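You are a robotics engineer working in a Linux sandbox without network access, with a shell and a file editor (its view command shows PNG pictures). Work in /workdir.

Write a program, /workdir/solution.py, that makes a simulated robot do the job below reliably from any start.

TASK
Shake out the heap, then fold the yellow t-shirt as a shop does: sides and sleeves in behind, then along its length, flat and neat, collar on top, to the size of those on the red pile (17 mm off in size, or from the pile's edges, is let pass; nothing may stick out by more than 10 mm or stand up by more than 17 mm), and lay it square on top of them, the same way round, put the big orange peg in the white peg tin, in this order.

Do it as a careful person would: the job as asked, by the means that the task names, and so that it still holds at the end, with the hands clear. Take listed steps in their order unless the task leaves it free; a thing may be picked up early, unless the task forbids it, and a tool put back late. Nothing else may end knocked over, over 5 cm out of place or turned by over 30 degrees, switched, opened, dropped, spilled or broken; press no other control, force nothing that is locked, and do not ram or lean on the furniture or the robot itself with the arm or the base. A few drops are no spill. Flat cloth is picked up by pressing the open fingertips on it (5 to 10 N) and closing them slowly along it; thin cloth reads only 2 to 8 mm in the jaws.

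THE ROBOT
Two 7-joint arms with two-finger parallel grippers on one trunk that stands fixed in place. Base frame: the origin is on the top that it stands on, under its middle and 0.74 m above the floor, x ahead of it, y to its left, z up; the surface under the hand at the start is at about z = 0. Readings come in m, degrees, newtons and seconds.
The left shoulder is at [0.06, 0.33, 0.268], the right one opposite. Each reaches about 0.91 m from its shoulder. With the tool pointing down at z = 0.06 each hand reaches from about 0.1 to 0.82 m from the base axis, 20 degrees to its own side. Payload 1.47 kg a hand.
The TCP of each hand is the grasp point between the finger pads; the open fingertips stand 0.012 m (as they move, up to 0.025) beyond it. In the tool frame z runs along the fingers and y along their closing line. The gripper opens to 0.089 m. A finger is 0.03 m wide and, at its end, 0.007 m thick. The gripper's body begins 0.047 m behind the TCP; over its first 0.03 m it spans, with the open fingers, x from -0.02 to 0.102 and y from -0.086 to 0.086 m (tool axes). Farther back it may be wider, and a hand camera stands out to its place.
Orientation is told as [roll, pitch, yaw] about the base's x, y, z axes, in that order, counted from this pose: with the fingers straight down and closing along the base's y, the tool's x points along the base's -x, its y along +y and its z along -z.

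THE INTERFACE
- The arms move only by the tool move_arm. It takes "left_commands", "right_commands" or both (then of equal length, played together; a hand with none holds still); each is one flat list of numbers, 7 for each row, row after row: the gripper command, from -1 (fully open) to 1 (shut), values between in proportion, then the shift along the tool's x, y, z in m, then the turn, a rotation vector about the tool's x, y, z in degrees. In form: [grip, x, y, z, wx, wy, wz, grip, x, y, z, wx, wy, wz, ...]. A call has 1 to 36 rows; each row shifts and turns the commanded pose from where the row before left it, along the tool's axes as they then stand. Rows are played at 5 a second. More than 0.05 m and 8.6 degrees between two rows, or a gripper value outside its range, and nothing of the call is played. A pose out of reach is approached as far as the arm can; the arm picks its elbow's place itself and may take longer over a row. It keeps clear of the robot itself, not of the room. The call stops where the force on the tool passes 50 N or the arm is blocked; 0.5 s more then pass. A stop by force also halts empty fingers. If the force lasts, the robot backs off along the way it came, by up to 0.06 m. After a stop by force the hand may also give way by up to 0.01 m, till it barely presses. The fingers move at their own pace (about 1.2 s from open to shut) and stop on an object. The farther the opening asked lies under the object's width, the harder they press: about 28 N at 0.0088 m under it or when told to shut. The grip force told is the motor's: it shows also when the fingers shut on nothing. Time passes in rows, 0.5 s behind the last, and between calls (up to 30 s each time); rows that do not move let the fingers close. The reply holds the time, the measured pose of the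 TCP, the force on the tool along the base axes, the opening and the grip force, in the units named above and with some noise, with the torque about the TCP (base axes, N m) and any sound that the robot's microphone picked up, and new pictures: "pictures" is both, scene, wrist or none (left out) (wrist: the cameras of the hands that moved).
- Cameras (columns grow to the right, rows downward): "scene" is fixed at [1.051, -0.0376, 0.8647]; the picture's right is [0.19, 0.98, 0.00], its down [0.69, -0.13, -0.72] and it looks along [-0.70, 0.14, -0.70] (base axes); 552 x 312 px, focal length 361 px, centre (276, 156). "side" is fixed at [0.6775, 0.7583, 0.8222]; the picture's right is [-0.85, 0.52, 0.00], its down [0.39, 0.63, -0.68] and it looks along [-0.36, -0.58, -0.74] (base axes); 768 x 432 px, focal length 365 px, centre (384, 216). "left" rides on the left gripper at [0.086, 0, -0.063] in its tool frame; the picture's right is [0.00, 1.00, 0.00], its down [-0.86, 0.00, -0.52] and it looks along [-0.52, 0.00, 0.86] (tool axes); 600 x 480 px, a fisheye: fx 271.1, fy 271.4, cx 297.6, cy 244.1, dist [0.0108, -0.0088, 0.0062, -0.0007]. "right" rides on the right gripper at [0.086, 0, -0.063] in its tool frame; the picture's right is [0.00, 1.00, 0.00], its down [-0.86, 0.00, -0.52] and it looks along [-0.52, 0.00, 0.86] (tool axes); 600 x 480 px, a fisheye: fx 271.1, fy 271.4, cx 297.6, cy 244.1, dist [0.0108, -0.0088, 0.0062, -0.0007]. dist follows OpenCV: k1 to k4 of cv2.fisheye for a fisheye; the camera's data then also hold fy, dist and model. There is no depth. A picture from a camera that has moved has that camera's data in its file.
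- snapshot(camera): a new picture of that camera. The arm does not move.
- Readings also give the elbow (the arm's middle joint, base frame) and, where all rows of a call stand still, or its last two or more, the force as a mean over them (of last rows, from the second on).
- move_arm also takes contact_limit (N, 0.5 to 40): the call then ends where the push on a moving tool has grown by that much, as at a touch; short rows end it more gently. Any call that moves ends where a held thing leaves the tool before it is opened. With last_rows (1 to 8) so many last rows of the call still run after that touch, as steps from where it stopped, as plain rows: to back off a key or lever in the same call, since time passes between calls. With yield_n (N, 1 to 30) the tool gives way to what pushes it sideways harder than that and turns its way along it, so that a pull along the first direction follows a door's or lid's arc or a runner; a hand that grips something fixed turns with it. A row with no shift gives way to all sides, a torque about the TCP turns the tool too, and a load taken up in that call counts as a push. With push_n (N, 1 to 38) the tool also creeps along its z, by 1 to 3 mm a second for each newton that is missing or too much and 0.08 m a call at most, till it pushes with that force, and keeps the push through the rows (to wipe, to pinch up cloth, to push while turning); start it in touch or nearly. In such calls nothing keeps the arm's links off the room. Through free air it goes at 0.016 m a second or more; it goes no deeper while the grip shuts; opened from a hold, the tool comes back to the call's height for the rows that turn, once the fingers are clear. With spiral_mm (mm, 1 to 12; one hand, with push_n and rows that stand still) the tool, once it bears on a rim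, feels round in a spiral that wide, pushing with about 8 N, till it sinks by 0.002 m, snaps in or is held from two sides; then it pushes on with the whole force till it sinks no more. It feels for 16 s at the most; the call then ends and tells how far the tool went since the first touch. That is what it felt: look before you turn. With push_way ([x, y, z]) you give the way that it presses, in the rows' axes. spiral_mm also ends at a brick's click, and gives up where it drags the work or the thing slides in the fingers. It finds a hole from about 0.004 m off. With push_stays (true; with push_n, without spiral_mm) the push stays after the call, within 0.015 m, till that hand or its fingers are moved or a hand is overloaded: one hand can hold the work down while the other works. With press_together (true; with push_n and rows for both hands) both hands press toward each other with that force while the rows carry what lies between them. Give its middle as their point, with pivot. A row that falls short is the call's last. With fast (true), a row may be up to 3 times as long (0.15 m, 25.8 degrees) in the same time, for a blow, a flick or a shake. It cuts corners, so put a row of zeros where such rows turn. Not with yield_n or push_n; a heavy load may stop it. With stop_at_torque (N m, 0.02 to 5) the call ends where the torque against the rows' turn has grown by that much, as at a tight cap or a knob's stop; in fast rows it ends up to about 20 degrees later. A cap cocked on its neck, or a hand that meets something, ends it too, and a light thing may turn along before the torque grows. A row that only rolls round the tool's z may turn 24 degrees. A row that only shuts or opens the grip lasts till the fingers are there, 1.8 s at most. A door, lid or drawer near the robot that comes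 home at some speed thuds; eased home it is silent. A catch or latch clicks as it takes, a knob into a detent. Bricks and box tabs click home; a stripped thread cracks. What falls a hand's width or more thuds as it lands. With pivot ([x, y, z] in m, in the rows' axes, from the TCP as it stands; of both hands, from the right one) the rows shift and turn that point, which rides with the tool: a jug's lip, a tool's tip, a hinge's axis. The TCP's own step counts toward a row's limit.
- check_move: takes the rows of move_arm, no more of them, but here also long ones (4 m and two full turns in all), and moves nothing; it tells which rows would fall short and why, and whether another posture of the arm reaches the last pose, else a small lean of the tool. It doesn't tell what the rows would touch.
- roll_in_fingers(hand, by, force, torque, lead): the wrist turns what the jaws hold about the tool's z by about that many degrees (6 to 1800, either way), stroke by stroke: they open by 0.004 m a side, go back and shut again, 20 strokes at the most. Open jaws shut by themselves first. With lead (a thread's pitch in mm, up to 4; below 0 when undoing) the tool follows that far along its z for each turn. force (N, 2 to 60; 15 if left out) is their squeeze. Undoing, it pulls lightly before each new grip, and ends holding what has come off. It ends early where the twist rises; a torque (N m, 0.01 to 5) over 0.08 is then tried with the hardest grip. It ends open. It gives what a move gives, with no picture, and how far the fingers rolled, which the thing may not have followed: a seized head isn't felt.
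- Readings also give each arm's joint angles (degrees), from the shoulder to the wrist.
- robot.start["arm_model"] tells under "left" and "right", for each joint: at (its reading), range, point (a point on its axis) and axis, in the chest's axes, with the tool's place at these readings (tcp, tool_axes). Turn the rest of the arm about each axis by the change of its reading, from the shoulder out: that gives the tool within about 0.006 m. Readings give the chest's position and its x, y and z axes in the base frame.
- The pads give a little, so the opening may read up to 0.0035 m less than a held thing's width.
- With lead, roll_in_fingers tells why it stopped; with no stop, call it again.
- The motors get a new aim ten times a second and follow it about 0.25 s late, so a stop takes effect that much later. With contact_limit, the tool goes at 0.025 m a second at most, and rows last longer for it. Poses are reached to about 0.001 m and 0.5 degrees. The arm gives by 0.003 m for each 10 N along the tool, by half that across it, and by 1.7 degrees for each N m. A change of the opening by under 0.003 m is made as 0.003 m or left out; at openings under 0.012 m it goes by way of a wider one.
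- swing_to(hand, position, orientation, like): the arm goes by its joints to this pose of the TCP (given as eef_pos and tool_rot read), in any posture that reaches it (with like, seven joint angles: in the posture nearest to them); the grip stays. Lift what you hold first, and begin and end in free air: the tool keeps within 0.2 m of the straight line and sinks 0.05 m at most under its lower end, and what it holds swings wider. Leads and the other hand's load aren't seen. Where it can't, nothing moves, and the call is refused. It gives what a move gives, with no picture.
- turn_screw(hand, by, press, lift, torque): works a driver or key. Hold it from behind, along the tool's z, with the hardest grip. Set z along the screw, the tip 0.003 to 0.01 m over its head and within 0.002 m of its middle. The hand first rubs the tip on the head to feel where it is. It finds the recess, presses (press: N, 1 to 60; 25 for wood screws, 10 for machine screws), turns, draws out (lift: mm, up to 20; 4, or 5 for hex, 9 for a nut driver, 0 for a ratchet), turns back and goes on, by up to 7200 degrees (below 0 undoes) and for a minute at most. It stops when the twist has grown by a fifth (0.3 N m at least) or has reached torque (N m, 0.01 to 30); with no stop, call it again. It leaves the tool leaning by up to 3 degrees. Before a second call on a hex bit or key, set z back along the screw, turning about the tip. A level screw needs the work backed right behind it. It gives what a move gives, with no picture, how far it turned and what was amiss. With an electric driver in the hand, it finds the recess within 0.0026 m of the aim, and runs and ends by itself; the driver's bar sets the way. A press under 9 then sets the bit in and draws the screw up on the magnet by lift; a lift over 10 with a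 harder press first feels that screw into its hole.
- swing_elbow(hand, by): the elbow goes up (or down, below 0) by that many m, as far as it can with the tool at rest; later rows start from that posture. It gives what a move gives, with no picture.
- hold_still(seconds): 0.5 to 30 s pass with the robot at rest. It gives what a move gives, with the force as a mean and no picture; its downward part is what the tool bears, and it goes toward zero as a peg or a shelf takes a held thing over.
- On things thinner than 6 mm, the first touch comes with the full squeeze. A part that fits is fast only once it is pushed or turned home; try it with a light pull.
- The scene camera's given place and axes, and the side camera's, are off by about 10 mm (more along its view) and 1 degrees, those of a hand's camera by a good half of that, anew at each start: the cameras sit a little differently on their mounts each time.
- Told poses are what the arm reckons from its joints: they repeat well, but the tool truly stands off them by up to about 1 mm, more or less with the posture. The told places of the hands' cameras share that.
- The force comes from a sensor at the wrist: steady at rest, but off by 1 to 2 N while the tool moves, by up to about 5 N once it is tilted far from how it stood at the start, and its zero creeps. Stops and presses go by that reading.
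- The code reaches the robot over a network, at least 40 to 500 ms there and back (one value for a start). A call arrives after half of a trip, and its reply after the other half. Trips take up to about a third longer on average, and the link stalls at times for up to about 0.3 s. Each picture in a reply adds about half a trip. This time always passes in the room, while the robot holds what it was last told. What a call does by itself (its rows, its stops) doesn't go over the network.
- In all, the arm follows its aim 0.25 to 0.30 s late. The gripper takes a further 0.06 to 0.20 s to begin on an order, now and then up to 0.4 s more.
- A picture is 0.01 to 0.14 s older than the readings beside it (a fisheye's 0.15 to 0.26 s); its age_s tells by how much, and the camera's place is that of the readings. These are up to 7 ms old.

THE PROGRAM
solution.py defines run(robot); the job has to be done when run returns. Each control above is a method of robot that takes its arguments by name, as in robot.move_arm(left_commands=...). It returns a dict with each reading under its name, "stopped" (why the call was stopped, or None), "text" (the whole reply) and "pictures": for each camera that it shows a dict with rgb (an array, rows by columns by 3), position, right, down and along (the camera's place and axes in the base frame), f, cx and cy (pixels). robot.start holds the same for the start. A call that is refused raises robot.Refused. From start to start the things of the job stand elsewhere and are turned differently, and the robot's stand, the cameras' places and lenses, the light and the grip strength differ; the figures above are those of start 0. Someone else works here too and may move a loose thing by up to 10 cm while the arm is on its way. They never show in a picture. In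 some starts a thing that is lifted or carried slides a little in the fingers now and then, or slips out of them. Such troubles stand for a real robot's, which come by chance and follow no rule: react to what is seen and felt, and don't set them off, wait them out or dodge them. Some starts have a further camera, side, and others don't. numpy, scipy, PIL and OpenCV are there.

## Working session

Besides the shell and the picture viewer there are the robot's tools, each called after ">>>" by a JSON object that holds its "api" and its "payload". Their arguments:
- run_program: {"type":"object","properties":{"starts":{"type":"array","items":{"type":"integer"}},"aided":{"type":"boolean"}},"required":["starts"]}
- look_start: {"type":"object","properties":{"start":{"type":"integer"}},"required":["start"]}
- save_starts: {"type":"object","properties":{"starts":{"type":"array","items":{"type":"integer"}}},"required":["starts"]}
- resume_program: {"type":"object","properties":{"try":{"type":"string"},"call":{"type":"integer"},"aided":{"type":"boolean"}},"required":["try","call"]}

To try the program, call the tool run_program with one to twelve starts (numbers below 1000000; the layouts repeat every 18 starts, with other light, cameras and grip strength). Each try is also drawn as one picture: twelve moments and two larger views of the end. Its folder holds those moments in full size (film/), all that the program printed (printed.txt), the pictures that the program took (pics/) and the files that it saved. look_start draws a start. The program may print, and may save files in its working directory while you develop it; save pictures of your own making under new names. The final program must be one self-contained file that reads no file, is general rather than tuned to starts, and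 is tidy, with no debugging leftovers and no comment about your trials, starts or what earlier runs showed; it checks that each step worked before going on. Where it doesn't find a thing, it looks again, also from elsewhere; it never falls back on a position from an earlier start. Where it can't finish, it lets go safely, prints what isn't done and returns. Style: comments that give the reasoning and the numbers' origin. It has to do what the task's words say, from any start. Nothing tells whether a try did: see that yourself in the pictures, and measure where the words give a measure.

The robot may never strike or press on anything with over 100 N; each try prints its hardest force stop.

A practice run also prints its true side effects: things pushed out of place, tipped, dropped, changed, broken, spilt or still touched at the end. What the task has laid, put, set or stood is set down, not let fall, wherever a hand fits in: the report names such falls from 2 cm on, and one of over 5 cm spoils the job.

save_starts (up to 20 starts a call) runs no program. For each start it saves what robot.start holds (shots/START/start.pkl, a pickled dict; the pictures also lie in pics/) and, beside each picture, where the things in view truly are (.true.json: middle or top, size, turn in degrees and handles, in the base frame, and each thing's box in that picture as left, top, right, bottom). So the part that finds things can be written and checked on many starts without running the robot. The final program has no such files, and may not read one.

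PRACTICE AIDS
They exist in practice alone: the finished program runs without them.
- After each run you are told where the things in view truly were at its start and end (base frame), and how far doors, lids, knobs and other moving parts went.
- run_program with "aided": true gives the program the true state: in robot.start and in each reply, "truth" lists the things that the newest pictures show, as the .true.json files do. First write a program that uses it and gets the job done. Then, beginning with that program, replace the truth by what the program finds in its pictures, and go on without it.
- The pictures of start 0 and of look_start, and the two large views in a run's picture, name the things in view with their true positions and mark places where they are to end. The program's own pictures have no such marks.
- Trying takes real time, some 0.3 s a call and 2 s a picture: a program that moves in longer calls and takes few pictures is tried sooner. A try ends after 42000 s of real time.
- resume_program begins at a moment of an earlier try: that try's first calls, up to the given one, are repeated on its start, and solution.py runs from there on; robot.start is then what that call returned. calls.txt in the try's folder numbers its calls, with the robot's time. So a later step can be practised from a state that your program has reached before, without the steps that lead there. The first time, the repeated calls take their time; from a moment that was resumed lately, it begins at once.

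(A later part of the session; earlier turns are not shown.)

```bash
cd /workdir; sed -n 520,1040p job.py
```

```text
    SPACING = 0.002

    def __init__(self, contour, grid):
        points = grid.places(contour[:, 0])
        points = ndimage.gaussian_filter1d(points, 1.5, axis=0, mode="wrap")
        points = polyline(np.vstack([points, points[:1]]), self.SPACING)[:-1]
        slices = np.cross(points, np.roll(points, -1, axis=0))[:, 2] / 2
        self.centre = slices @ (points + np.roll(points, -1, axis=0)) / 3 / slices.sum()
        self.area = abs(slices.sum())
        self.points = points if slices.sum() > 0 else points[::-1]
        self.normals = unit(np.cross(np.roll(self.points, -3, axis=0) - np.roll(self.points, 3, axis=0), UP))
        self.tree = cKDTree(self.points)

    def distance(self, places):
        return self.tree.query(places)[0]

    def nearest(self, places):
        return self.points[self.tree.query(places)[1]]

    def stretch(self, start, end):
        """The straight line along the points from one index to another, and how far they lie off it on average."""
        points = np.roll(self.points, -start, axis=0)[:(end - start) % len(self.points)]
        line = Frame(points.mean(axis=0), points[len(points) // 2:].mean(axis=0) - points.mean(axis=0))
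        return line, np.abs(line.measures(points)[0]).mean()

    def corners(self, leg=0.03):
        """The outward corners as (place, inward direction, turn), judged over legs of this length; at least one."""
        k = round(leg / self.SPACING)
        before = unit(self.points - np.roll(self.points, k, axis=0))
        after = unit(np.roll(self.points, -k, axis=0) - self.points)
        turn = wrap(azimuth(after) - azimuth(before))
        peaks = (turn >= min(45, turn.max())) & (turn == ndimage.maximum_filter1d(turn, 2 * k + 1, mode="wrap"))
        return [(self.points[i], unit(after[i] - before[i]), turn[i]) for i in np.flatnonzero(peaks)]

    def farthest_corner(self, way):
        """The corner that lies farthest along `way`; a right angle counts for 2 cm more than a blunt one."""
        return max(self.corners(), key=lambda corner: corner[0] @ way + 0.02 * min(corner[2], 90) / 45)[:2]

    def corner_opposite(self, place):
        return max(self.corners(), key=lambda corner: np.linalg.norm(corner[0] - place))[:2]

    def box(self):
        """The smallest rectangle round it, as its centre, its long axis, its length and its width."""
        corners = flat(cv2.boxPoints(cv2.minAreaRect(self.points[:, :2].astype(np.float32))))
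        short, long = sorted([corners[1] - corners[0], corners[2] - corners[1]], key=np.linalg.norm)
        return corners.mean(axis=0), unit(long), np.linalg.norm(long), np.linalg.norm(short)

    def fit(self, model, frame):
        """Slides a frame till the model's (u, v) points lie on the outline; returns it and their misses."""
        for _ in range(15):
            places = frame.place(*model.T)
            miss, nearest = self.tree.query(places)
            normals, pivot = self.normals[nearest], places.mean(axis=0)
            effects = np.column_stack([normals[:, :2], np.cross(places - pivot, normals)[:, 2]])
            weighted = effects.T / (1 + (miss / 0.005) ** 2)
            errors = np.sum((self.points[nearest] - places) * normals, axis=1)
            change = np.linalg.solve(weighted @ effects + np.diag([0.1, 0.1, 0.001]), weighted @ errors)
            turn = Rotation.from_rotvec(UP * change[2])
            frame = Frame(pivot + turn.apply(frame.origin - pivot) + flat(change), turn.apply(frame.down))
        return frame, self.distance(frame.place(*model.T))


def outlines(mask, grid, least_area):
    """The patches of a mask, largest first."""
    contours, _ = cv2.findContours(mask.astype(np.uint8), cv2.RETR_EXTERNAL, cv2.CHAIN_APPROX_NONE)
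    found = [Outline(c, grid) for c in contours if cv2.contourArea(c) * grid.cell ** 2 > least_area]
    return sorted(found, key=lambda outline: -outline.area)


class Frame:
    """A shirt's own measures: v runs from the collar's points down its length, u across it."""

    def __init__(self, origin, down):
        self.origin, self.down = flat(origin), unit(flat(down))
        self.across = np.cross(UP, self.down)

    def place(self, u, v):
        return self.origin + np.multiply.outer(u, self.across) + np.multiply.outer(v, self.down)

    def measures(self, places):
        return (places - self.origin) @ self.across, (places - self.origin) @ self.down


class Table:
    """The top's outline: a rectangle round the green planks, which also spans their sunlit and covered parts."""

    def __init__(self, views):
        grid = Grid([0.4, 0.0], np.array([0.55, 1.1]), 0.004)
        planks = morph(agreement(views, grid, 0.0, green) > 0.6, cv2.MORPH_CLOSE, 3)
        found = outlines(morph(planks, cv2.MORPH_OPEN, 2), grid, 0.2)
        if not found:
            raise Setback("the table is not in sight")
        # White things beside the table can look greenish, so each side is drawn where most of that edge lies.
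        self.normals = heading(azimuth(found[0].box()[1]) + np.arange(0, 360, 90))
        self.sides = np.zeros(4)
        for k, normal in enumerate(self.normals):
            out = found[0].points @ normal
            edge = (out > out.max() - 0.1) & (found[0].normals @ normal > 0.95)
            self.sides[k] = np.median(np.r_[out[edge], out.max()])
        middles = column(self.sides) * self.normals
        self.corners = middles + np.roll(middles, 1, axis=0)
        self.far_edge = np.sort(self.corners[:, 0])[2]

    def depth(self, places):
        """How far inside the top's edge these places lie."""
        return (self.sides - places @ self.normals.T).min(axis=-1)

    def patches(self, views, grid, z, colour, least_area, share=0.85, margin=0.0):
        """The outlines of one colour at height z, as far as they lie more than `margin` inside the table's edge."""
        mask = (agreement(views, grid, z, colour) > share) & (self.depth(grid.points(0.0)) > margin)
        return outlines(morph(morph(mask, cv2.MORPH_CLOSE, 2), cv2.MORPH_OPEN, 2), grid, least_area)

    def cloth(self, views, grid, z, colour, **options):
        """The largest patch that reaches well onto the table, or None.

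        The floor can have the shirts' colours. On a raised map it shows as a strip along the edge, up to 2.3 times
        as wide as the map is high, whereas even the heap reaches in by more than 0.15 m.
        """
        found = self.patches(views, grid, z, colour, 0.008, **options)
        return next((outline for outline in found if self.depth(outline.points).max() > 0.13), None)


# The t-shirt as it lies flat: its length, the width of its hem, and its top edge from shoulder to shoulder.
SHIRT_LENGTH, HEM_WIDTH = 0.42, 0.318
SHOULDERS = polyline([(-0.135, 0.047), (-0.051, 0), (-0.028, 0.011), (0, 0.014),
                      (0.028, 0.011), (0.051, 0), (0.135, 0.047)], 0.005)
# A sleeve with its tip at the origin: from the underarm round the cuff and along the shoulder to the collar.
SLEEVE = polyline([(0.107, 0.03), (0.10, 0), (0, 0), (-0.007, 0.07), (0.006, 0.222), (0.04, 0.26), (0.06, 0.31)], 0.008)
PILE_RIM = 0.007  # a finger meets the pile this far outside the outline that shows from above
PILE_TOP = 0.042  # two folded shirts of 21 mm
TIN_RADIUS, TIN_HEIGHT = 0.046, 0.06
PEG_LENGTH, PEG_HEIGHT = 0.068, 0.016


def find_hem(outline):
    """The hem's corners, left one first, and the way up the shirt; None if no edge passes for the hem.

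    No other edge of the shirt is a third of a metre long with a straight side square to it at both ends. The
    sides are judged over 0.12 m, and the 24 mm next to a corner are left out, as it may be tucked under.
    """
    corners = [outline.tree.query(corner[0])[1] for corner in outline.corners()]
    skip, side = round(0.024 / outline.SPACING), round(0.12 / outline.SPACING)
    for a, b in itertools.permutations(corners, 2):
        if not 0.75 < (b - a) % len(outline.points) * outline.SPACING / HEM_WIDTH < 1.25:
            continue
        (first, hem, second), misses = zip(*(outline.stretch(*ends) for ends in (
            (a - side, a - skip), (a + skip, b - skip), (b + skip, b + side))))
        inward = unit(second.down - first.down)
        # A shirt laid by its sleeves trails away from the robot, so only a hem within 28 degrees of that counts.
        if (max(misses) > 0.006 or angle_between(-first.down, second.down) > 20
                or angle_between(hem.across, inward) > 16 or inward[0] > -0.88):
            continue
        ends = [line.place(0, -hem.measures(line.origin)[0] / (line.down @ hem.across)) for line in (first, second)]
        if 0.85 < np.linalg.norm(ends[0] - ends[1]) / HEM_WIDTH < 1.12:
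            return np.array(sorted(ends, key=lambda end: -end[1])), inward
    return None


def likeliest_sleeve(outline):
    """Among the corners that trail behind the edge by which the shirt was laid, the one most like a sleeve's tip."""
    def misfit(corner):
        place, inward, _ = corner
        fits = [outline.fit(SLEEVE * (side, 1), Frame(place, heading(azimuth(inward) - 45 * side))) for side in SIDES]
        return min(np.minimum(miss, 0.015).mean() + (np.linalg.norm(frame.origin - place) > 0.025)
                   for frame, miss in fits)

    trailing = [corner for corner in outline.corners() if corner[0][0] > outline.points[:, 0].min() + 0.08]
    return min(trailing, key=misfit)[:2] if trailing else outline.farthest_corner(heading(0))


def find_flat_shirt(outline, hem):
    """The shirt's frame if it lies flat: collar and shoulders whole, square to the sides and at full length."""
    corners, inward = hem
    middle = corners.mean(axis=0)
    along = Frame(middle, np.sum(corners - outline.nearest(corners + 0.15 * inward), axis=0))
    u, v = along.measures(outline.points)
    top, miss = outline.fit(SHOULDERS, Frame(along.place(0, v[np.abs(u) < 0.08].min()), along.down))
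    shirt = Frame(top.origin, middle - top.origin)
    skew = max(angle_between(way, shirt.down) for way in (top.down, along.down))
    whole = abs(np.linalg.norm(middle - top.origin) / SHIRT_LENGTH - 1) < 0.09
    return shirt if whole and skew < 7 and miss.mean() < 0.005 and miss.max() < 0.02 else None


def shows_front(views, shirt):
    """Whether the front's deep neckline, a thin dark seam 0.12 m wide and 0.07 m deep, is on top.

    The best fitting arc is scored in units of the cloth's own mottle: the front gives about 2, the back 1.
    """
    t = np.linspace(-0.85, 0.85, 60)
    arcs = np.array([shirt.place(shift + 0.06 * t, depth - (depth - 0.012) * np.abs(t) ** power)
                     for shift in np.linspace(-0.008, 0.008, 9) for depth in np.linspace(0.06, 0.078, 13)
                     for power in (1.5, 2, 2.5)]) + UP * 0.004
    across = np.cross(UP, unit(np.gradient(arcs, axis=1)))
    scores = []
    for view in views:
        light = cv2.GaussianBlur(np.log(view.picture["rgb"].sum(axis=-1, dtype=np.float32) + 30), (0, 0), 0.6)
        left, seam, right = (cv2.remap(light, view.pixels(arcs + step * across), None, cv2.INTER_LINEAR)
                             for step in (-0.003, 0, 0.003))
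        dark = (left + right) / 2 - seam
        scores.append(np.clip(dark / (np.median(np.abs(dark)) + 1e-4), -3, 3).mean(axis=1).max())
    return np.mean(scores) > 1.6


class Packet:
    """A folded shirt: its frame with the origin amid the collar end, its size and its middle."""

    def __init__(self, outline, down=None, rim=0.0, least_length=0.0):
        centre, axis, length, _ = outline.box()
        if down is None:
            collar = SHOULDERS[np.abs(SHOULDERS[:, 0]) < 0.075]
            down = min((axis, -axis), key=lambda way: outline.fit(
                collar, Frame(centre - way * length / 2, way))[1].mean())
        if abs(axis @ down) < 0.7:
            axis = np.cross(axis, UP)
        frame = Frame(centre, axis * np.sign(axis @ down))
        # The two long sides give a finer direction than the box, which any one bump tilts.
        for _ in range(2):
            u, v = frame.measures(outline.points)
            sides = [(side * u > 0.04) & (np.abs(v - 0.01) < 0.07) for side in SIDES]
            if min(side.sum() for side in sides) < 5:
                raise Setback("what should be a folded shirt has no straight sides")
            slope, middle = np.mean([np.polyfit(v[side], u[side], 1) for side in sides], axis=0)
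            frame = Frame(frame.place(middle, 0), frame.down + slope * frame.across)
        u, v = frame.measures(outline.points)
        half, end = np.median(np.abs(u[sides[0] | sides[1]])), np.median(v[(v > 0) & (np.abs(u) < 0.07)])
        start = min(v.min(), end - least_length)
        self.outline, self.frame = outline, Frame(frame.place(0, start - rim), frame.down)
        self.width, self.length = 2 * (half + rim), end - start + 2 * rim
        self.pose = Frame(self.frame.place(0, self.length / 2), frame.down)
        self.sticks_out = max(np.abs(u).max() - half, v.max() - end)
        # The outline shows about 2 mm more than the cloth's extremes, which are thin.
        self.extent = np.array([np.ptp(u), v.max() - start]) - 0.002

    def size_miss(self, other):
        return np.abs(np.array([(self.width, self.length), self.extent]) - (other.width, other.length)).max()

    def beyond(self, places):
        """How far these places lie outside its rectangle."""
        u, v = self.pose.measures(places)
        return np.maximum(np.abs(u) - self.width / 2, np.abs(v) - self.length / 2)

    def edge_miss(self, other):
        """How far at worst its edges lie from the other's: at one of its four corners, or anywhere outward."""
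        across, along = np.array([-0.5, 0.5, -0.5, 0.5]), np.array([0, 0, 1, 1])
        u, v = other.frame.measures(self.frame.place(across * self.width, along * self.length))
        return max(np.abs([u - across * other.width, v - along * other.length]).max(),
                   other.beyond(self.outline.points).max())


def find_tin(views, grid, table):
    """The tin's middle, where a disc ends in a round, bright rim at the tin's height; None if there is none.

    The rim scores the share of it at which the light falls off outward: 0.6 to 0.9, and anything else under 0.5.
    """
    reach = int((TIN_RADIUS + 0.006) / grid.cell)
    spokes = np.mgrid[-reach:reach + 1, -reach:reach + 1] * grid.cell
    radius = np.hypot(*spokes) + 1e-9
    ring, disc = np.exp(-((radius - TIN_RADIUS) / 0.002) ** 2), 1.0 * (radius < TIN_RADIUS)
    rim, voters = np.zeros(grid.shape), np.zeros(grid.shape)
    for view in views:
        rgb, seen = view.onto(grid, TIN_HEIGHT)
        # White differs most from the green planks in red.
        slope = np.gradient(cv2.GaussianBlur(np.log(rgb[..., 0] + 20.0), (0, 0), 0.8))
        slope /= np.hypot(*slope) + 0.03
        whole = cv2.filter2D(1.0 * seen, -1, ring / ring.sum()) > 0.97
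        rim -= whole * sum(cv2.filter2D(s, -1, ring / ring.sum() * spoke / radius) for s, spoke in zip(slope, spokes))
        voters += whole
    dyed = cv2.filter2D(agreement(views, grid, TIN_HEIGHT, cloth_or_planks), -1, disc / disc.sum())
    # The arms' own feet, which are white and round too, stand behind x = 0.15.
    points = grid.points(0.0)
    on_table = (table.depth(points) > 0.03) & (points[..., 0] > 0.17)
    score = rim / np.maximum(voters, 1) * (dyed < 0.5) * on_table
    best = np.unravel_index(score.argmax(), grid.shape)
    return grid.places(best[::-1]) if score[best] > 0.5 else None


def find_peg(views, grid, table):
    """The peg's middle and long axis; None if nothing orange has its size and lies free on the table.

    Strips along the edges of the shirts and of the floor look orange too, but they have planks on one side only.
    """
    z = 0.75 * PEG_HEIGHT
    for outline in table.patches(views, grid, z, orange, 0.0003, share=0.6, margin=0.008):
        centre, axis, length, width = outline.box()
        if abs(length - PEG_LENGTH) < 0.02 and 0.009 < width < 0.034 and centre[0] > 0.03:
            near = Grid(centre, 0.06, 0.002)
            ring = near.pixels(outline.points + 0.012 * outline.normals)
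            if ndimage.map_coordinates(agreement(views, near, z, planks_or_tin), ring.T[::-1], order=0).mean() > 0.58:
                return centre, axis
    return None


def holds_peg(views, tin):
    """Whether the tin's floor shows the peg's strong orange; empty, it is no more than a dull brown."""
    grid = Grid(tin, 0.034, 0.001)
    share = agreement(views, grid, PEG_HEIGHT, lambda hue, saturation, _: (hue < 36) & (saturation > 0.6))
    return share[np.linalg.norm(grid.points(0.0) - tin, axis=-1) < 0.034].mean() > 0.1


# ---------------------------------------------------------------------------------------------------------
# The job.
# ---------------------------------------------------------------------------------------------------------

LEFTWARD = np.array([0.0, 1.0, 0.0])
PAIR = column(SIDES) * LEFTWARD  # from a point midway between the hands to the left one and to the right one
LAYER = 0.0012  # one layer of the cloth, as the jaws read it
HANDS_APART = 0.118  # at the least; back to back, their bodies touch at 0.11
# With a gap of 0.04, the fingers' links reach this far along and across it at the height of the tin's rim.
LINKS_REACH = np.array([0.058, 0.02])
# Aims of the outer and the inner fingertip in a pinch: the inner one rides on the layers that lie there.
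SIDE_HEIGHTS, COLLAR_HEIGHTS, FOLD_HEIGHTS = (-0.001, 0.0015), (0.0005, 0.003), (0.0005, 0.008)
# The task lets pass 17 mm in size and place, of which 1 mm is left to the cameras, and 10 mm that stick out.
SIZE_LEEWAY, STICKING_LEEWAY = 0.016, 0.010
# Spreading takes three or four rounds, and as many again to turn the shirt over; this allows for both twice.
SPREADING_ROUNDS = 16
# Folding anew takes up to 450 s. A try that begins after this many is the last, so that the peg is put away too.
FOLDING_TRIES, LATE = 4, 900


class Job:
    def __init__(self, robot):
        self.arms = Arms(robot)
        self.errors = {hand: np.zeros(7) for hand in BOTH}  # of the cameras
        self.table = None
        self.lane = 0.0  # the y of the free strip of table on which the shirt is worked
        self.roomy_side = self.first_side = 1
        self.last_seen = {}
        self.views = []  # the newest pair of views
        self.touched = self.fetched = self.stacked = False
        self.pile = None  # as last measured
        self.pile_home = None  # where it belongs
        self.peg_line = np.zeros((0, 3))  # points along the peg
        self.last_try = False
        self.flaws = []

    def attempt(self, step, tries):
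        """Runs a step till it comes off; returns whether it did."""
        for left in reversed(range(tries)):
            try:
                step()
                return True
            except Setback as setback:
                print(f"{'Trying again' if left else 'Giving up'}, since {setback}.")
                self.let_go()
        return False

    # ----- looking -----

    def look(self, move):
        """Plays a move and takes a picture with each of its hands; two still rows let the pictures catch up."""
        pictures = move.wait(2).play(pictures="wrist", rows_a_call=30)["pictures"]
        return [View(pictures.get(hand) or self.arms.call("snapshot", camera=hand)["pictures"][hand],
                     self.arms.opening(hand), self.errors[hand]) for hand in move.hands]

    def survey(self):
        """Turns both cameras round above the table, to calibrate them and to see where things are."""
        # Yaw, lean toward the camera's side, and place of the left hand; the right one mirrors it.
        tour = ((140, 10, (0.36, 0.28, 0.275)), (90, 20, (0.36, 0.29, 0.275)), (0, 20, (0.33, 0.28, 0.275)),
                (-80, 10, (0.36, 0.28, 0.215)), (45, 15, (0.41, 0.20, 0.18)))
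        views = []
        for yaw, lean, place in tour:
            places, yaws = np.array(place) * [[1, 1, 1], [1, -1, 1]], SIDES * yaw
            if not views:
                for k in (1, 0):
                    self.arms.swing(BOTH[k], places[k], yaws[k], lean * heading(yaws[k]))
            views.append(self.look(self.arms.move(*BOTH).to(places, yaws, lean * heading(yaws), OPEN)))
        self.take_stock(views)

    def take_stock(self, pairs):
        views = []
        for hand, own in zip(BOTH, zip(*pairs)):
            self.errors[hand] = camera_errors(own, [0.38, 0.22 * SIDE[hand]])
            views += [View(view.picture, view.opening, self.errors[hand]) for view in own]
        self.table = Table(views)
        grid = Grid([0.4, 0.0], np.array([0.4, 0.9]), 0.002)
        for name, colour, z in (("shirt", yellow, 0.02), ("pile", red, PILE_TOP)):
            outline = self.table.cloth(views, grid, z, colour, share=0.6)
            if outline:
                self.last_seen[name] = outline.centre
        peg, tin = find_peg(views, grid, self.table), find_tin(views, grid, self.table)
        others = [o.points for o in self.table.patches(views, grid, 0.02, neither_shirt_nor_table, 0.002, 0.7, 0.01)]
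        if peg is not None:
            self.last_seen["peg"] = peg[0]
            self.peg_line = peg[0] + column(np.linspace(-0.5, 0.5, 15)) * PEG_LENGTH * peg[1]
            others.append(peg[0] + 0.02 * PAIR)
        if tin is not None:
            self.last_seen["tin"] = tin
            others.append(tin + TIN_RADIUS * PAIR)
        # The shirt and a finger beside its sleeve need 0.26 m to either side. Both hands reach best in the
        # middle, so the lane keeps near it.
        taken = np.concatenate(others + [self.table.corners])
        taken = taken[(taken[:, 0] > 0.1)][:, 1]
        lanes = np.linspace(-0.165, 0.165, 67)
        room = np.abs(taken - lanes[:, None]).min(axis=1)
        self.lane = lanes[np.argmax(np.minimum(room, 0.26) - 0.1 * np.abs(lanes))]
        self.roomy_side = -1 if min(taken - self.lane, key=abs) > 0 else 1

    def part(self):
        """Takes hands that are close together, or crossed, straight back toward their own sides."""
        move = self.arms.move(*BOTH)
        apart = move.tip[0, 1] - move.tip[1, 1]
        if apart < 0.15:
            move.by((0.2 - apart) / 2 * PAIR + UP * 0.03, lean=0 * UP).play()

    def alone(self, hand, room=0.33):
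        """A move for one hand, after the other has gone out of the way."""
        self.part()
        other = BOTH[hand == "left"]
        side = SIDE[other]
        aside = np.array([0.36, side * max(side * self.lane + room, 0.3), 0.26])
        move = self.arms.move(other)
        if np.linalg.norm(move.tip - aside) > 0.03:
            move.to(aside, 90 * side, 0 * UP, OPEN).play()
        return self.arms.move(hand)

    def views_of(self, spot):
        """Two views from above a spot: by both hands over the lane, else one after the other by the nearer hand."""
        spot = np.array([np.clip(spot[0], 0.24, self.table.far_edge - 0.17), spot[1], 0.26])
        if abs(spot[1] - self.lane) < 0.13 and not self.holding():
            self.part()
            self.views = self.look(self.arms.move(*BOTH).to(spot + 0.11 * PAIR, 90 * SIDES, 0 * UP, OPEN))
        else:
            hand = (self.holding() or [BOTH[int(spot[1] < self.lane)]])[0]
            gap = None if self.holding() else OPEN
            outward = SIDE[hand] * LEFTWARD
            move = self.alone(hand)
            # The camera looks 31 degrees inward from the fingers, so this lean has it look nearly straight down.
            self.views = (self.look(move.to(spot - 0.02 * outward, 90 * SIDE[hand], 22 * outward, gap))
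                          + self.look(move.to(spot - 0.09 * outward + [0.03, 0, -0.04], lean=30 * outward)))
        for hand in BOTH:
            self.arms.raise_elbow(hand)
        return self.views

    def search(self, name, find):
        """Finds a thing where it was last seen, or else anywhere on the table, and measures it from right above.

        `find` takes the views and a map round their spot, and gives the thing's place and its measures, or None.
        """
        sweep = [np.array([x, self.lane + y, 0.0]) for y in (0.0, -0.25, -0.45, 0.25, 0.45) for x in (0.3, 0.5)]
        for spot in [self.last_seen.get(name, sweep[0])] + sweep:
            for _ in range(3):
                found = find(self.views_of(spot), Grid(spot, np.array([0.36, 0.42]), 0.0015))
                if found is None:
                    break
                self.last_seen[name] = found[0]
                if np.linalg.norm(flat(found[0] - spot)) < 0.13:
                    return found[1]
                spot = found[0]
        raise Setback(f"the {name} is not in sight")

    def find_cloth(self, name, colour, z, margin):
        def find(views, grid):
            outline = self.table.cloth(views, grid, z, colour, margin=margin)
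            return outline and (outline.centre, outline)
        return self.search(name, find)

    def find_shirt(self, z=0.004):
        """Seen from above the shirt, the floor shows inside the table's edge by up to half of the map's height."""
        return self.find_cloth("shirt", yellow, z, 0.002 + z / 2)

    def find_laid(self, pile):
        return Packet(self.find_shirt(PILE_TOP + 0.012), pile.frame.down)

    # ----- handling -----

    def yaw_for(self, hand, place, closing, liked):
        """A yaw at which the fingers close about along `closing`, with the camera short of the table's far edge."""
        exact = wrap(azimuth(closing) + 90, 180) + np.array([-180, 0, 180])
        yaws = within_turn(hand, place, exact)
        too_far = (place[0] + 0.12 * heading(yaws)[:, 0] > self.table.far_edge) & (abs(place[1] - self.lane) > 0.24)
        return yaws[np.argmin(np.abs(yaws - exact) + 0.1 * np.abs(yaws - liked) + 100 * too_far)]

    def take(self, move, edges, inward, liked, layers=1, rows_a_call=ROWS_A_CALL, **options):
        """Pinches the edges and lifts them a little; a hand with fewer than `layers` tries once more, farther in."""
        edges, inward = np.broadcast_arrays(np.atleast_2d(edges), inward)
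        # Cloth on the table is pinched farther in where the outer finger would come down on the pile or the peg.
        for _ in range(5):
            finger = edges - 0.02 * inward
            room = np.minimum(self.pile.beyond(finger), cKDTree(self.peg_line).query(finger)[0])
            edges = edges + 0.01 * inward * column((room < 0.02) & (edges[:, 2] < PILE_TOP / 2))
        inward, leans = map(np.array, zip(*map(stance, move.hands, edges, inward)))
        apart, angles = np.linalg.norm(edges[0] - edges[-1]), np.linalg.norm(leans, axis=1)
        if 0 < apart < 0.2:
            # Side by side, one hand has to lean with the other or their bodies would meet, 0.18 m above the tips.
            # It leans no more than it must, since leaning outward straightens its wrist, and a straight wrist locks.
            most = angles.argmax()
            spare = np.degrees(max(apart - HANDS_APART, 0) / 0.18)
            inward[:] = inward[most]
            leans[1 - most] = unit(leans[most]) * max(angles[most] - spare, angles[1 - most])
        yaws = [self.yaw_for(*one) for one in zip(move.hands, edges, inward, np.resize(liked, len(edges)))]
        move.pinch(edges, inward, yaws, leans, **options).by(UP * 0.006).play(rows_a_call=rows_a_call)
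        for k, hand in enumerate(move.hands):
            if self.arms.opening(hand) < (layers - 0.2) * LAYER:
                again = self.arms.move(hand).to(gap=0.03)
                again.pinch(edges[k] + 0.006 * inward[k], inward[k], yaws[k], leans[k], **options)
                again.by(UP * 0.006).play(rows_a_call=rows_a_call)
        move.restart()
        return move.check_hold()

    def holding(self):
        gap = self.arms.gap
        return [hand for hand in BOTH if gap[hand] < 0.02 and self.arms.opening(hand) > 1.3 * gap[hand] + 0.001]

    def let_go(self):
        """Sets down what is held, opens and lifts the hands; whatever part of that fails, the rest is still done."""
        with contextlib.suppress(Setback):
            if self.holding():
                move = self.arms.move(*self.holding())
                if move.tip[:, 2].max() > 0.03:
                    move.to(np.maximum(move.tip, [-1, -1, 0.09]))
                    move.by(flat(np.array([0.42, self.lane, 0]) - move.tip.mean(axis=0)))
                    move.to(flat(move.tip) + UP * 0.07, lean=0 * UP).play(rows_a_call=5)
                    move.to(flat(move.tip) + UP * 0.003).play(rows_a_call=1, contact_limit=4)
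        with contextlib.suppress(Setback):
            move = self.arms.move(*BOTH)
            move.by(UP * 0.006, gap=[max(self.arms.gap[hand], 0.035) for hand in BOTH]).wait(2).play()
        for hands in (BOTH, BOTH[:1], BOTH[1:]):
            with contextlib.suppress(Setback):
                move = self.arms.move(*hands)
                if move.tip[:, 2].min() < 0.14:
```

```bash
cd /workdir; sed -n 1040,1541p job.py
```

```text
                if move.tip[:, 2].min() < 0.14:
                    move.to(np.maximum(move.tip, [-1, -1, 0.15])).play()

    def insist(self, good, flaw):
        """A flaw in the work has it begun anew; on the last try the work goes on, and the flaw is told at the end."""
        if not good and not self.last_try:
            raise Setback(flaw)
        if not good:
            self.flaws.append(flaw)

    # ----- shaking out -----

    def pull_taut(self, move, x, z, most):
        """Lifts what both hands hold and parts them till it pulls; returns half of the span that just holds it."""
        half = np.linalg.norm(move.tip[0] - move.tip[1]) / 2
        middle = np.array([x, self.lane, z])
        if half < most - 0.012:
            move.to(middle + (half - 0.003) * PAIR).play()
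            move.to(middle + most * PAIR, step=0.005).play(contact_limit=2)
            # The stop comes a quarter of a second late, which is 6 mm for each hand.
            half = np.linalg.norm(move.check_hold().tip[0] - move.tip[1]) / 2 - 0.006
        move.to(middle + half * PAIR)
        return half

    def shake(self, corner, inward):
        """Lifts the shirt by a corner, shakes it and lays it across the lane; returns the side of its lowest part."""
        # Beyond y = -0.25 the left arm would have to pass over the right one's foot.
        hand = BOTH[int(corner[1] < -0.25)]
        outward = SIDE[hand] * LEFTWARD
        move = self.take(self.alone(hand, room=0.52), corner, inward, 0, rows_a_call=7, inside=0.035, above=0.15)
        self.touched = True
        middle = self.last_seen["shirt"] = np.array([0.41, self.lane + 0.015 * self.roomy_side, 0])
        move.by([-0.03, 0, 0.24]).to(middle + 0.08 * outward + UP * 0.53, 0, 0 * UP).play(rows_a_call=5)
        jerk = 0.04 * outward + UP * 0.07
        for _ in range(2):
            move.by(-jerk, step=0.09).wait().by(jerk, step=0.09).wait().play(fast=True)
        move.check_hold().to(middle + 0.2 * outward + UP * 0.52).wait(2)
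        for back, aside, z in ((0, 0.17, 0.42), (0.01, -0.05, 0.195), (0.02, -0.21, 0.012)):
            move.to(middle + aside * outward + [-back, 0, z])
        move.release(-outward).play(rows_a_call=8)
        return SIDE[hand]

    def lay_by_ends(self, *ends):
        """Stretches the shirt between two corners and drags it onto the table, so the rest trails behind them."""
        corners, inward = map(np.array, zip(*sorted(ends, key=lambda end: -end[0][1])))
        if corners[0, 1] - corners[1, 1] < 0.15:
            raise Setback("the shirt's ends lie too close together")
        move = self.take(self.arms.move(*BOTH), corners, inward, 0, inside=0.03)
        self.last_seen["shirt"] = np.array([0.4, self.lane, 0])
        move.by(UP * 0.03).to(flat(move.tip) + UP * 0.15, 0, 0 * UP)
        half = self.pull_taut(move, 0.48, 0.34, 0.23)
        far = min(0.64, self.table.far_edge + 0.01)
        # The lowest edge hangs 0.31 m down. It has to land while it travels, or it rolls under.
        for x, z in ((far, 0.335), (far - 0.07, 0.28), (0.33, 0.07), (0.27, 0.025)):
            move.to(np.array([x, self.lane, z]) + half * PAIR)
        move.wait().release(PAIR).play()

    def lay_by_hem(self, outline, corners, inward):
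        """Hangs the shirt by its hem, so that the collar falls open, and lays it down with the collar nearest."""
        edges = outline.nearest(corners - 0.021 * column(SIDES) * unit(corners[0] - corners[1]))
        move = self.take(self.arms.move(*BOTH), edges, inward, 90 * SIDES, inside=0.026)
        hang = SHIRT_LENGTH - 0.02
        collar = min(0.625, self.table.far_edge - 0.012) - SHIRT_LENGTH
        self.last_seen["shirt"] = np.array([collar + 0.2, self.lane, 0])
        half = np.linalg.norm(edges[0] - edges[1]) / 2
        move.to(np.array([0.40, self.lane, 0.19]) + half * PAIR, 90 * SIDES, 0 * UP)
        half = self.pull_taut(move, 0.28, hang + 0.04, HEM_WIDTH / 2 - 0.005)
        # Touching down 3 cm too near has the whole shirt dragged by that much, which draws it smooth.
        move.to(np.array([collar - 0.035, self.lane, hang + 0.04]) + half * PAIR).wait(2)
        for x, z in ((collar - 0.025, hang), (collar + hang - 0.075, 0.04)):
            move.to(np.array([x, self.lane, z]) + half * PAIR)
        move.to(np.array([collar + hang, self.lane, 0.006]) + half * PAIR, step=0.03)
        move.wait().release(heading(0)).play()

    def spread(self):
        """Shakes the shirt out till it lies flat on its front, collar nearest; returns its frame and outline.

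        Hung by any corner, its lowest point is a sleeve's tip or a corner of the hem. Two such points are
        stretched out, which brings the other sleeve to light; laid by both sleeves it shows its hem.
        """
        # The heap is taken from its far right, where the post behind it is out of the way.
        way, last, lowest, lays = -110 if self.touched else -72, None, 1, 0
        for _ in range(SPREADING_ROUNDS):
            try:
                outline = self.find_shirt()
                hem = last in ("ends", "hem") and find_hem(outline)
                shirt = last == "hem" and hem and find_flat_shirt(outline, hem)
                if shirt and abs(azimuth(shirt.down)) < 20:
                    if not shows_front(self.views, shirt):
                        return shirt, outline
                    # Shaken by the hem's left corner, its right sleeve comes to lie at the left, which turns it over.
                    way, last = 45, None
                if last == "ends" and hem:
                    last = "hem"
                    self.lay_by_hem(outline, *hem)
                elif last == "ends" and lays < 4:
                    lays += 1
                    sleeve = likeliest_sleeve(outline)
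                    self.lay_by_ends(sleeve, outline.corner_opposite(sleeve[0]))
                elif (last == "hem" and lays < 4) or (last == "shake" and np.ptp(outline.points[:, 1]) > 0.41):
                    ways = (100, -100) if last == "hem" else (75 * lowest, -90 * lowest)
                    last, lays = "ends", lays + 1
                    self.lay_by_ends(*(outline.farthest_corner(heading(angle)) for angle in ways))
                else:
                    # Shorter than 0.41 m after a shake, it was held in folds; its lowest part is a better hold.
                    hold = (likeliest_sleeve(outline) if last == "ends" else
                            outline.farthest_corner(heading(90 * lowest if last == "shake" else way)))
                    lowest = self.shake(*hold)
                    way, last, lays = -110, "shake", 0
            except Setback as setback:
                print(f"Shaking again, since {setback}.")
                self.let_go()
                way, last = way - 25, None
        raise Setback("the shirt would not lie flat")

    def find_flat(self):
        outline = self.find_shirt()
        hem = find_hem(outline)
        shirt = hem and find_flat_shirt(outline, hem)
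        if not shirt:
            raise Setback("the shirt no longer lies flat")
        return shirt, outline

    def sleeve(self, shirt, outline, side):
        u, v = shirt.measures(outline.points)
        return outline.points[np.argmax(np.where((v > 0.09) & (v < 0.17), side * u - 0.2 * v, -1))]

    def seam(self, shirt, outline, side, at):
        u, v = shirt.measures(outline.points)
        return shirt.place(side * np.max(side * u[np.abs(v - at) < 0.008]), at)

    def free_sleeves(self, shirt, outline):
        """Hung by its hem, the shirt comes down on its sleeves' tips, which are then tucked under by up to 5 cm.

        It is dragged twice as far to one side and back, and the sleeve that trails rolls out from under itself.
        """
        for side in (self.roomy_side, -self.roomy_side):
            # Pulled by a sleeve, the shirt creeps toward its collar; pulling a little the other way offsets that.
            outward = side * LEFTWARD
            way = (outward + heading(0) / 4) * 0.10
            move = self.take(self.alone(BOTH[side < 0]), self.sleeve(shirt, outline, side), -outward, 0,
                             heights=SIDE_HEIGHTS)
            move.by(way + UP * 0.004, step=0.02).release(outward).play()
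            self.last_seen["shirt"] = outline.centre + 0.8 * way
            shirt, outline = self.find_flat()
        return shirt, outline

    # ----- folding -----

    def fold_side(self, shirt, outline, side, line):
        """Folds one side and its sleeve onto the back, so that the fold's outer edge comes to lie at u = line."""
        u, v = shirt.measures(outline.points)
        at = np.max(v[np.abs(side * u - 0.12) < 0.01]) - 0.045
        # The hand of that side takes the sleeve; the other one reaches past it to the side seam.
        edges = np.array([self.sleeve(shirt, outline, side), self.seam(shirt, outline, side, at)])[::side]
        ready = edges + UP * 0.14
        ready[int(side > 0), 1] = self.lane - side * 0.08
        move = self.take(self.arms.move(*BOTH).to(ready, 0, 0 * UP, 0.04), edges, -side * shirt.across, 0,
                         heights=SIDE_HEIGHTS)
        # The line runs 4 mm inward down to the hem, to keep that end hidden under the collar's. The bend takes up
        # 8 mm more cloth than a sharp crease would. The second sleeve is set down on top of the first.
        u, v = shirt.measures(move.tip)
        lines = line - side * 0.015 * (v - 0.11)
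        heights = column([0.012 if side == self.first_side else 0.02, 0.012][::side])
        move.fold_over(shirt.place(2 * lines + side * 0.008 - u, v) + UP * heights, 30,
                       azimuth(shirt.down) - move.yaw)
        move.release(-side * shirt.across).play()
        outline = self.find_shirt(0.006)
        u, v = shirt.measures(outline.points)
        edge = np.median(u[(side * u > 0) & (v > 0.06) & (v < 0.2)])
        self.insist(abs(edge - line) < 0.015 and np.max(side * (u - edge)) < 0.018, "a side is not folded in cleanly")
        return outline, edge

    def fold_sides(self, shirt, outline, width):
        """The flatter, and so longer, sleeve goes in first: a rumple under the second one would raise a hump."""
        u, _ = shirt.measures(outline.points)
        first = self.first_side = 1 if u.max() > -u.min() else -1
        outline, edge = self.fold_side(shirt, outline, first, first * width / 2)
        outline, _ = self.fold_side(shirt, outline, -first, edge - first * width)
        u, v = shirt.measures(outline.points)
        body = (v > 0.06) & (v < 0.34)
        slope, middle = np.mean([np.polyfit(v[part], u[part], 1) for part in (body & (u > 0), body & (u < 0))], axis=0)
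        return Frame(shirt.place(middle, v.min()), shirt.down + slope * shirt.across), outline

    def fold_length(self, strip, outline, length):
        """Folds the collar end over onto the hem end, which turns the collar's face up."""
        u, v = strip.measures(outline.points)
        # The hands pinch between the collar's points and the side folds, deep enough to hold the shoulders' flaps.
        across = 0.075 * SIDES
        edges = strip.place(across, np.array([np.min(v[np.abs(u - a) < 0.008]) for a in across]))
        move = self.take(self.arms.move(*BOTH), edges, strip.down, 90 * SIDES, layers=1.8, inside=0.033,
                         heights=COLLAR_HEIGHTS)
        # The bend round the sleeves and the bit that stands in the jaws take up 25 mm of the length.
        u, v = strip.measures(move.tip)
        move.fold_over(strip.place(u, 2 * length + 0.025 - v) + UP * 0.016, 15)
        self.last_seen["shirt"] = strip.place(0, 1.5 * length)
        move.release(strip.down, 0.035).play()
        return self.find_packet(-strip.down)

    def find_packet(self, down):
        """A collar that hangs over the table's far edge is out of sight, and is taken to end where it was laid."""
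        outline = self.find_shirt(0.012)
        overhangs = self.table.depth(outline.points).min() < 0.011
        return Packet(outline, down, least_length=self.pile.length if overhangs else 0.0)

    # ----- stacking -----

    def find_pile(self, covered=False):
        """With the shirt lying square on it, the pile is measured by that, its collar being away from the robot."""
        if covered:
            # Its place may be as little as 25 mm from the table's edge, which leaves 20 mm to keep the floor out.
            outline = self.find_cloth("pile", yellow, PILE_TOP + 0.012, 0.02)
            return Packet(outline, unit(self.pile_home.down + heading(180)))
        self.pile = Packet(self.find_cloth("pile", red, PILE_TOP - 0.005, -0.01), rim=PILE_RIM)
        return self.pile

    def push(self, pile, lengthwise, along, aside=0.0, turn=0.0):
        """Pushes the pile like a cart, low down and with the two open fingers against one of its sides.

        They stand 0.096 m apart, which steers it while it goes no more than 14 degrees askew, on bends of 0.3 m.
        Returns where it should then lie.
        """
        way, other, half = ((pile.pose.down, pile.pose.across, pile.length / 2) if lengthwise else
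                            (pile.pose.across, pile.pose.down, pile.width / 2))
        way, along = way * np.sign(along), abs(along)
        aside = np.clip(aside, -along / 4, along / 4) * np.sign(np.cross(way, other)[2])
        turn = np.clip(turn, -np.degrees(along / 0.3), np.degrees(along / 0.3))
        # Leaning keeps the fingers off the shirts above the lowest one.
        centre, back, low = pile.pose.origin, half + 0.005, UP * (0.008 - tip_rise(OPEN))
        ready = centre - way * (back + 0.032)
        arm = azimuth(ready - SHOULDER["left"])
        yaw = arm + wrap(azimuth(-way) - arm)
        move = self.alone("left")
        move.to(ready + UP * 0.17, yaw, 15 * way, OPEN).play()
        self.arms.raise_elbow("left")
        move.restart()
        move.to(ready + UP * 0.085).play()
        if move.to(ready + low).play(contact_limit=6)["stopped"]:
            move.by(UP * 0.1).play()
            return centre
        rows = int(np.ceil(along / 0.02))
        move.to(centre - way * back + low, step=0.016)
        for k in np.arange(1, rows + 1) / rows:
            course = heading(azimuth(way) + turn * (k - 0.5 / rows))
            centre = centre + (course * along + np.cross(UP, course) * aside) / rows
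            ahead = heading(azimuth(way) + turn * k)
            move.to(centre - ahead * back + low, yaw + turn * k, 15 * ahead)
        move.wait().by(-ahead * 0.02).by(UP * 0.12).play()
        return centre

    def move_pile(self, pile, goal, tolerance, covered=False):
        """Pushes the pile to a place and a direction, with a new look after each push; returns it as it then lies.

        Lengthwise pushes are made at the outer end of the way, and only where the arm's foot leaves room behind.
        """
        for _ in range(6):
            pose = pile.pose
            u, v = Frame(pose.origin, pose.down + goal.down).measures(goal.origin)
            room = np.linalg.norm(flat(pose.place(0, -0.15 * np.sign(v)) - SHOULDER["left"])) > 0.18
            if abs(v) > tolerance and room and (abs(u) < tolerance or goal.origin[1] < pose.origin[1] - 0.1):
                self.last_seen["pile"] = self.push(pile, True, v)
            elif abs(u) > tolerance:
                self.last_seen["pile"] = self.push(pile, False, u, v, wrap(azimuth(goal.down) - azimuth(pose.down)))
            else:
                break
            pile = self.find_pile(covered)
        return pile

    def carry(self, packet, floor, pile):
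        """Hangs the packet, which lies at height `floor`, by its fold and lays it on the pile, collar first."""
        # Each hand pinches a finger's width in from an end of the fold, where it is eight layers thick. With much
        # fewer in the jaws, the flap of that side would fall open.
        u, v = packet.frame.measures(packet.outline.points)
        end = u[v > packet.length - 0.03]
        middle = (end.max() + end.min()) / 2
        across = middle - SIDES * max(np.ptp(end) / 2 - FINGER_WIDTH, HANDS_APART / 2)
        fold = np.array([np.max(v[np.abs(u - a) < 0.008]) for a in across])
        # On the pile the outer finger has to pass over the edge, where on the table it skims.
        move = self.take(self.arms.move(*BOTH), packet.frame.place(across, fold) + UP * floor, -packet.frame.down,
                         90 * SIDES, layers=4.4, inside=0.028, heights=(0.002, 0.006) if floor else FOLD_HEIGHTS)
        u, v = packet.frame.measures(move.tip)
        hang, start = column(packet.length - (fold - v)), flat(move.tip)
        for back, z in ((0.03, floor + 0.06), (0.13, floor + hang - 0.02), (0.14, PILE_TOP + hang + 0.04)):
            move.to(start - packet.frame.down * back + UP * z, lean=0 * UP)
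        collar = pile.frame.place(u - middle, 0 * u + (pile.length - packet.length) / 2 + 0.001) + UP * PILE_TOP
        # The side that was folded first rolls out 4 mm farther than the other as it hangs.
        collar += 0.002 * self.first_side * pile.frame.across
        down = pile.frame.down
        yaws = move.yaw + wrap(azimuth(down) - azimuth(packet.frame.down))
        # The collar touches down 2 cm too far out and is drawn back by that much, so that it cannot roll under.
        move.to(collar - down * 0.025 + UP * (hang + 0.04), yaws).wait(2).play()
        self.last_seen["shirt"] = pile.pose.origin
        move.check_hold().to(collar - down * 0.02 + UP * hang)
        move.to(collar + down * (hang - 0.07) + UP * 0.05, lean=down * 7.5, step=0.03)
        move.to(collar + down * hang + UP * 0.014, lean=down * 15, step=0.02)
        move.wait().release(down, 0.035).play()
        return self.find_laid(pile)

    def square_up(self, packet, pile, least):
        """Pushes the shirt in from both sides, just above the pile, where it hangs over by more than `least`.

        The cloth springs back by half, so the fingers go as far inside the pile's edge as it lay outside.
        A shirt that hangs over by a finger's width is past such help.
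        """
        outward = -column(SIDES) * pile.frame.across
        u, v = pile.frame.measures(packet.outline.points)
        over = np.abs(u).max() - pile.width / 2
        if over > FINGER_WIDTH or max(over, packet.sticks_out - 0.001) < least:
            return packet
        widest = [np.argmax(-side * u) for side in SIDES]
        depth = np.clip(np.abs(u[widest]) - pile.width / 2, 0.003, 0.011)
        flush = (pile.frame.place(0, np.clip(v[widest], 0.05, pile.length - 0.05))
                 + outward * (pile.width + FINGER_WIDTH) / 2 + UP * (PILE_TOP + 0.002))
        self.part()
        move = self.arms.move(*BOTH).to(flush + 0.035 * outward + UP * 0.15, azimuth(outward), 0 * UP, 0.035)
        move.by(UP * -0.15).to(flush - column(depth) * outward, step=0.009).wait()
        move.by(0.02 * outward).by(UP * 0.1).play()
        return self.find_laid(pile)

    def pat_flat(self, packet, pile):
        """Presses the shirt down over its sleeves, whose rumples would else have it stand about 6 mm higher."""
        down, gap = packet.frame.down, 0.035
        spots = [packet.frame.place(u - SIDES * HANDS_APART / 2, np.full(2, v)) + UP * PILE_TOP
                 for u, v in ((-0.02, 0.09), (0.02, 0.09), (0.034, 0.11), (-0.034, 0.11))]
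        self.part()
        move = self.arms.move(*BOTH).to(spots[0] + UP * 0.1, azimuth(-down) + 90 * SIDES, 0 * UP, gap)
        for spot in spots:
            # Squeezed to 14 mm, the layers push back with a few newtons.
            move.to(spot + UP * 0.05).to(spot + UP * 0.024).to(spot + UP * (0.014 - tip_rise(gap))).wait().play()
            move.to(spot + UP * 0.05)
        move.by(UP * 0.05).play()
        return self.find_laid(pile)

    def flaw_of(self, packet, pile):
        """What is amiss with the shirt on the pile, by the newest views. Red would show if the pile had slid."""
        reds = self.table.patches(self.views, Grid(pile.pose.origin, 0.25, 0.0015), PILE_TOP, red, 0.0005)
        shown = [packet.beyond(part.points).max() for part in reds]
        if packet.size_miss(pile) > SIZE_LEEWAY:
            return "the shirt is not the size of those on the pile"
        if packet.sticks_out > STICKING_LEEWAY:
            return "a part of the shirt sticks out"
        if max([packet.edge_miss(pile)] + shown) > SIZE_LEEWAY:
            return "the shirt does not lie square on the pile"
        return None

    def stack(self, packet):
        """Lays the packet on the pile, which is first fetched to where both hands reach it."""
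        pile = self.find_pile()
        self.pile_home, self.fetched = self.pile_home or pile.pose, True
        beside = Frame([min(0.36, self.table.far_edge - 0.25), packet.pose.origin[1] + 0.225], heading(180))
        pile = self.move_pile(pile, beside, 0.025)
        packet = self.carry(self.find_packet(packet.frame.down), 0, pile)
        try:
            packet = self.mend(packet, pile)
        except Setback as setback:
            print(f"Judging the shirt as it lies, since {setback}.")
            self.let_go()
            packet = self.find_laid(pile)
        flaw = self.flaw_of(packet, pile)
        self.insist(not flaw, flaw)
        self.stacked = True

    def mend(self, packet, pile):
        """Lays the shirt anew if it is off the pile's middle, squares it up, and pats it, which may spread it again."""
        off = np.linalg.norm(packet.pose.origin - pile.pose.origin)
        if packet.edge_miss(pile) > SIZE_LEEWAY and 0.01 < off < 0.04:
            packet = self.carry(packet, PILE_TOP, pile)
        for least in (0.006, 0.009):
            packet = self.square_up(packet, pile, least)
        return self.square_up(self.pat_flat(packet, pile), pile, 0.0085)

    def clear_pile(self):
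        """If the shirt lies on the pile or close by it, picks it up and lays it at the far side of the lane."""
        for aside in (0.0, 0.04, -0.04, 0.0):
            outline = self.find_shirt(PILE_TOP / 2)
            if self.pile.beyond(outline.points).min() > 0.06:
                return
            # Its height is not known, so the fingers feel for it, and shut while they press.
            spot = outline.centre + aside * heading(0)
            move = self.alone("left", 0.45)
            move.to(spot + UP * 0.16, 45, 0 * UP, 0.04).to(spot + UP * 0.09).play()
            move.to(spot).play(contact_limit=6)
            move.to(gap=0).play()
            move.wait().by(UP * 0.1).play(rows_a_call=2)
            if self.holding():
                self.last_seen["shirt"] = np.array([0.45, self.lane - 0.08, 0])
                move.by(UP * 0.2).to([0.42, self.lane - 0.05, 0.5]).wait(2).to([0.47, self.lane - 0.15, 0.04])
                move.release(-LEFTWARD).play(rows_a_call=5)
        raise Setback("the shirt does not come off the pile")

    def return_pile(self):
        """Pushes the pile back to where it stood, if it has been fetched."""
        if self.fetched:
            if not self.stacked:
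                self.clear_pile()
            pile = self.move_pile(self.find_pile(self.stacked), self.pile_home, 0.02, self.stacked)
            if np.linalg.norm(pile.pose.origin - self.pile_home.origin) > 0.04:
                raise Setback("the pile is not back in its place")
            self.fetched = False

    def fold_and_stack(self):
        self.return_pile()
        pile = self.find_pile()
        shirt, outline = self.free_sleeves(*self.spread())
        # The side folds roll out by 9 mm each while the shirt is doubled and carried.
        strip, outline = self.fold_sides(shirt, outline, pile.width - 0.018)
        packet = self.fold_length(strip, outline, pile.length)
        # Hanging by its fold on the way to the pile evens out small flaws.
        self.insist(packet.size_miss(pile) < 0.025 and packet.sticks_out < 0.02, "the shirt is not folded neatly")
        self.stack(packet)

    # ----- the peg -----

    def find_peg(self):
        def find(views, grid):
            peg = find_peg(views, grid, self.table)
            return peg and (peg[0], peg)
        return self.search("peg", find)

    def find_tin(self):
        def find(views, grid):
            tin = find_tin(views, grid, self.table)
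            return None if tin is None else (tin, tin)
        return self.search("tin", find)

    def grip_on_table(self, move, spot, yaw):
        move.to(spot + UP * 0.11, yaw, 0 * UP).to(spot + UP * 0.07).play()
        if move.to(spot + UP * 0.003).play(contact_limit=4)["stopped"] and move.tip[0, 2] > 0.008:
            raise Setback("a finger came down on something")
        return move.to(gap=0.008).wait()

    def draw_peg_clear(self, hand, peg, tin):
        """Draws the peg away from the tin between fingers that close along its wall, whichever way the peg lies."""
        away = unit(peg - tin)
        yaw = self.yaw_for(hand, peg, np.cross(away, UP), 45 * SIDE[hand])
        self.last_seen["peg"] = tin + away * (TIN_RADIUS + LINKS_REACH[0] + 0.025)
        move = self.grip_on_table(self.alone(hand).to(gap=OPEN), peg + 0.005 * away, yaw)
        move.to(self.last_seen["peg"] + UP * 0.004, step=0.02).wait().to(gap=OPEN).by(UP * 0.12).play()

    def take_peg(self, hand, tin):
        """Takes the peg across its middle, after a last look from close by, and lifts it just over the tin's height."""
        peg, axis = self.find_peg()
        if np.linalg.norm(np.maximum(np.abs(Frame(peg, axis).measures(tin)) - LINKS_REACH, 0)) < TIN_RADIUS:
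            self.draw_peg_clear(hand, peg, tin)
            peg, axis = self.find_peg()
        move = self.alone(hand)
        yaw = self.yaw_for(hand, peg, np.cross(axis, UP), 45 * SIDE[hand])
        found = find_peg(self.look(move.to(peg + UP * 0.11, yaw, 0 * UP, 0.04)), Grid(peg, 0.2, 0.001), self.table)
        if found is None:
            raise Setback("the peg is no longer there")
        peg, axis = found
        self.grip_on_table(move, peg, self.yaw_for(hand, peg, np.cross(axis, UP), yaw))
        move.by(UP * (TIN_HEIGHT + 0.022)).play()
        if not self.holding():
            raise Setback("the peg is not in the hand")
        return move

    def put_peg_away(self):
        tin = self.find_tin()
        if holds_peg(self.views, tin):
            return
        hand = BOTH[int(tin[1] < 0)]
        outward, over = SIDE[hand] * LEFTWARD, UP * (TIN_HEIGHT + 0.025)
        move = self.take_peg(hand, tin)
        # The peg has 7 mm to spare at each end; if one meets the rim, it sits off centre in the fingers.
        for offset in (0, 0.008, -0.008, 0.016, -0.016):
            views = self.look(move.to(tin - 0.085 * outward + over, 90 * SIDE[hand], 25 * outward))
            tin = find_tin(views, Grid(tin, 0.2, 0.001), self.table)
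            tin = self.find_tin() if tin is None else tin
            move.restart()
            move.to(tin + offset * outward + over, lean=0 * UP).by(UP * -0.012).play()
            move.to(tin + offset * outward + UP * 0.004).play(contact_limit=4)
            if move.check_hold().tip[0, 2] < 0.02:
                break
            move.to(flat(move.tip) + over).play()
        else:
            raise Setback("the peg does not go into the tin")
        move.to(gap=0.026).wait().by(UP * 0.15).play()
        self.last_seen["tin"] = tin
        tin = self.find_tin()
        if not holds_peg(self.views, tin):
            raise Setback("the peg is not in the tin")


def run(robot):
    job = Job(robot)
    if not job.attempt(job.survey, 3):
        print("Not done: the whole job.")
        return
    for left in reversed(range(FOLDING_TRIES)):
        job.last_try = not left or job.arms.reading["clock"] > LATE
        if job.attempt(job.fold_and_stack, 1) or job.last_try:
            break
    steps = (("folding the shirt onto the pile", job.stacked),
             ("pushing the pile back to its place", job.attempt(job.return_pile, 3)),
             ("putting the peg in its tin", job.attempt(job.put_peg_away, 6)))
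    job.let_go()
    for step, done in steps:
        if not done:
            print(f"Not done: {step}.")
    for flaw in job.flaws:
        print(f"Not as asked: {flaw}.")
```

```bash
cd /workdir; cp job.py solution.py; rm -rf old/src_035; cp -r src old/src_035; cp job.py old/job_035.py; python3 -c "import ast;ast.parse(open('solution.py').read())"; awk 'length>120' solution.py | wc -l; df -h . | tail -1; ls
```

```text
0
/dev/vda        252G  3.6G   78G   5% /
__pycache__
base.py
exp
job.py
old
pics
runs
shots
solution.py
src
start0
tools
view
vis.py
```

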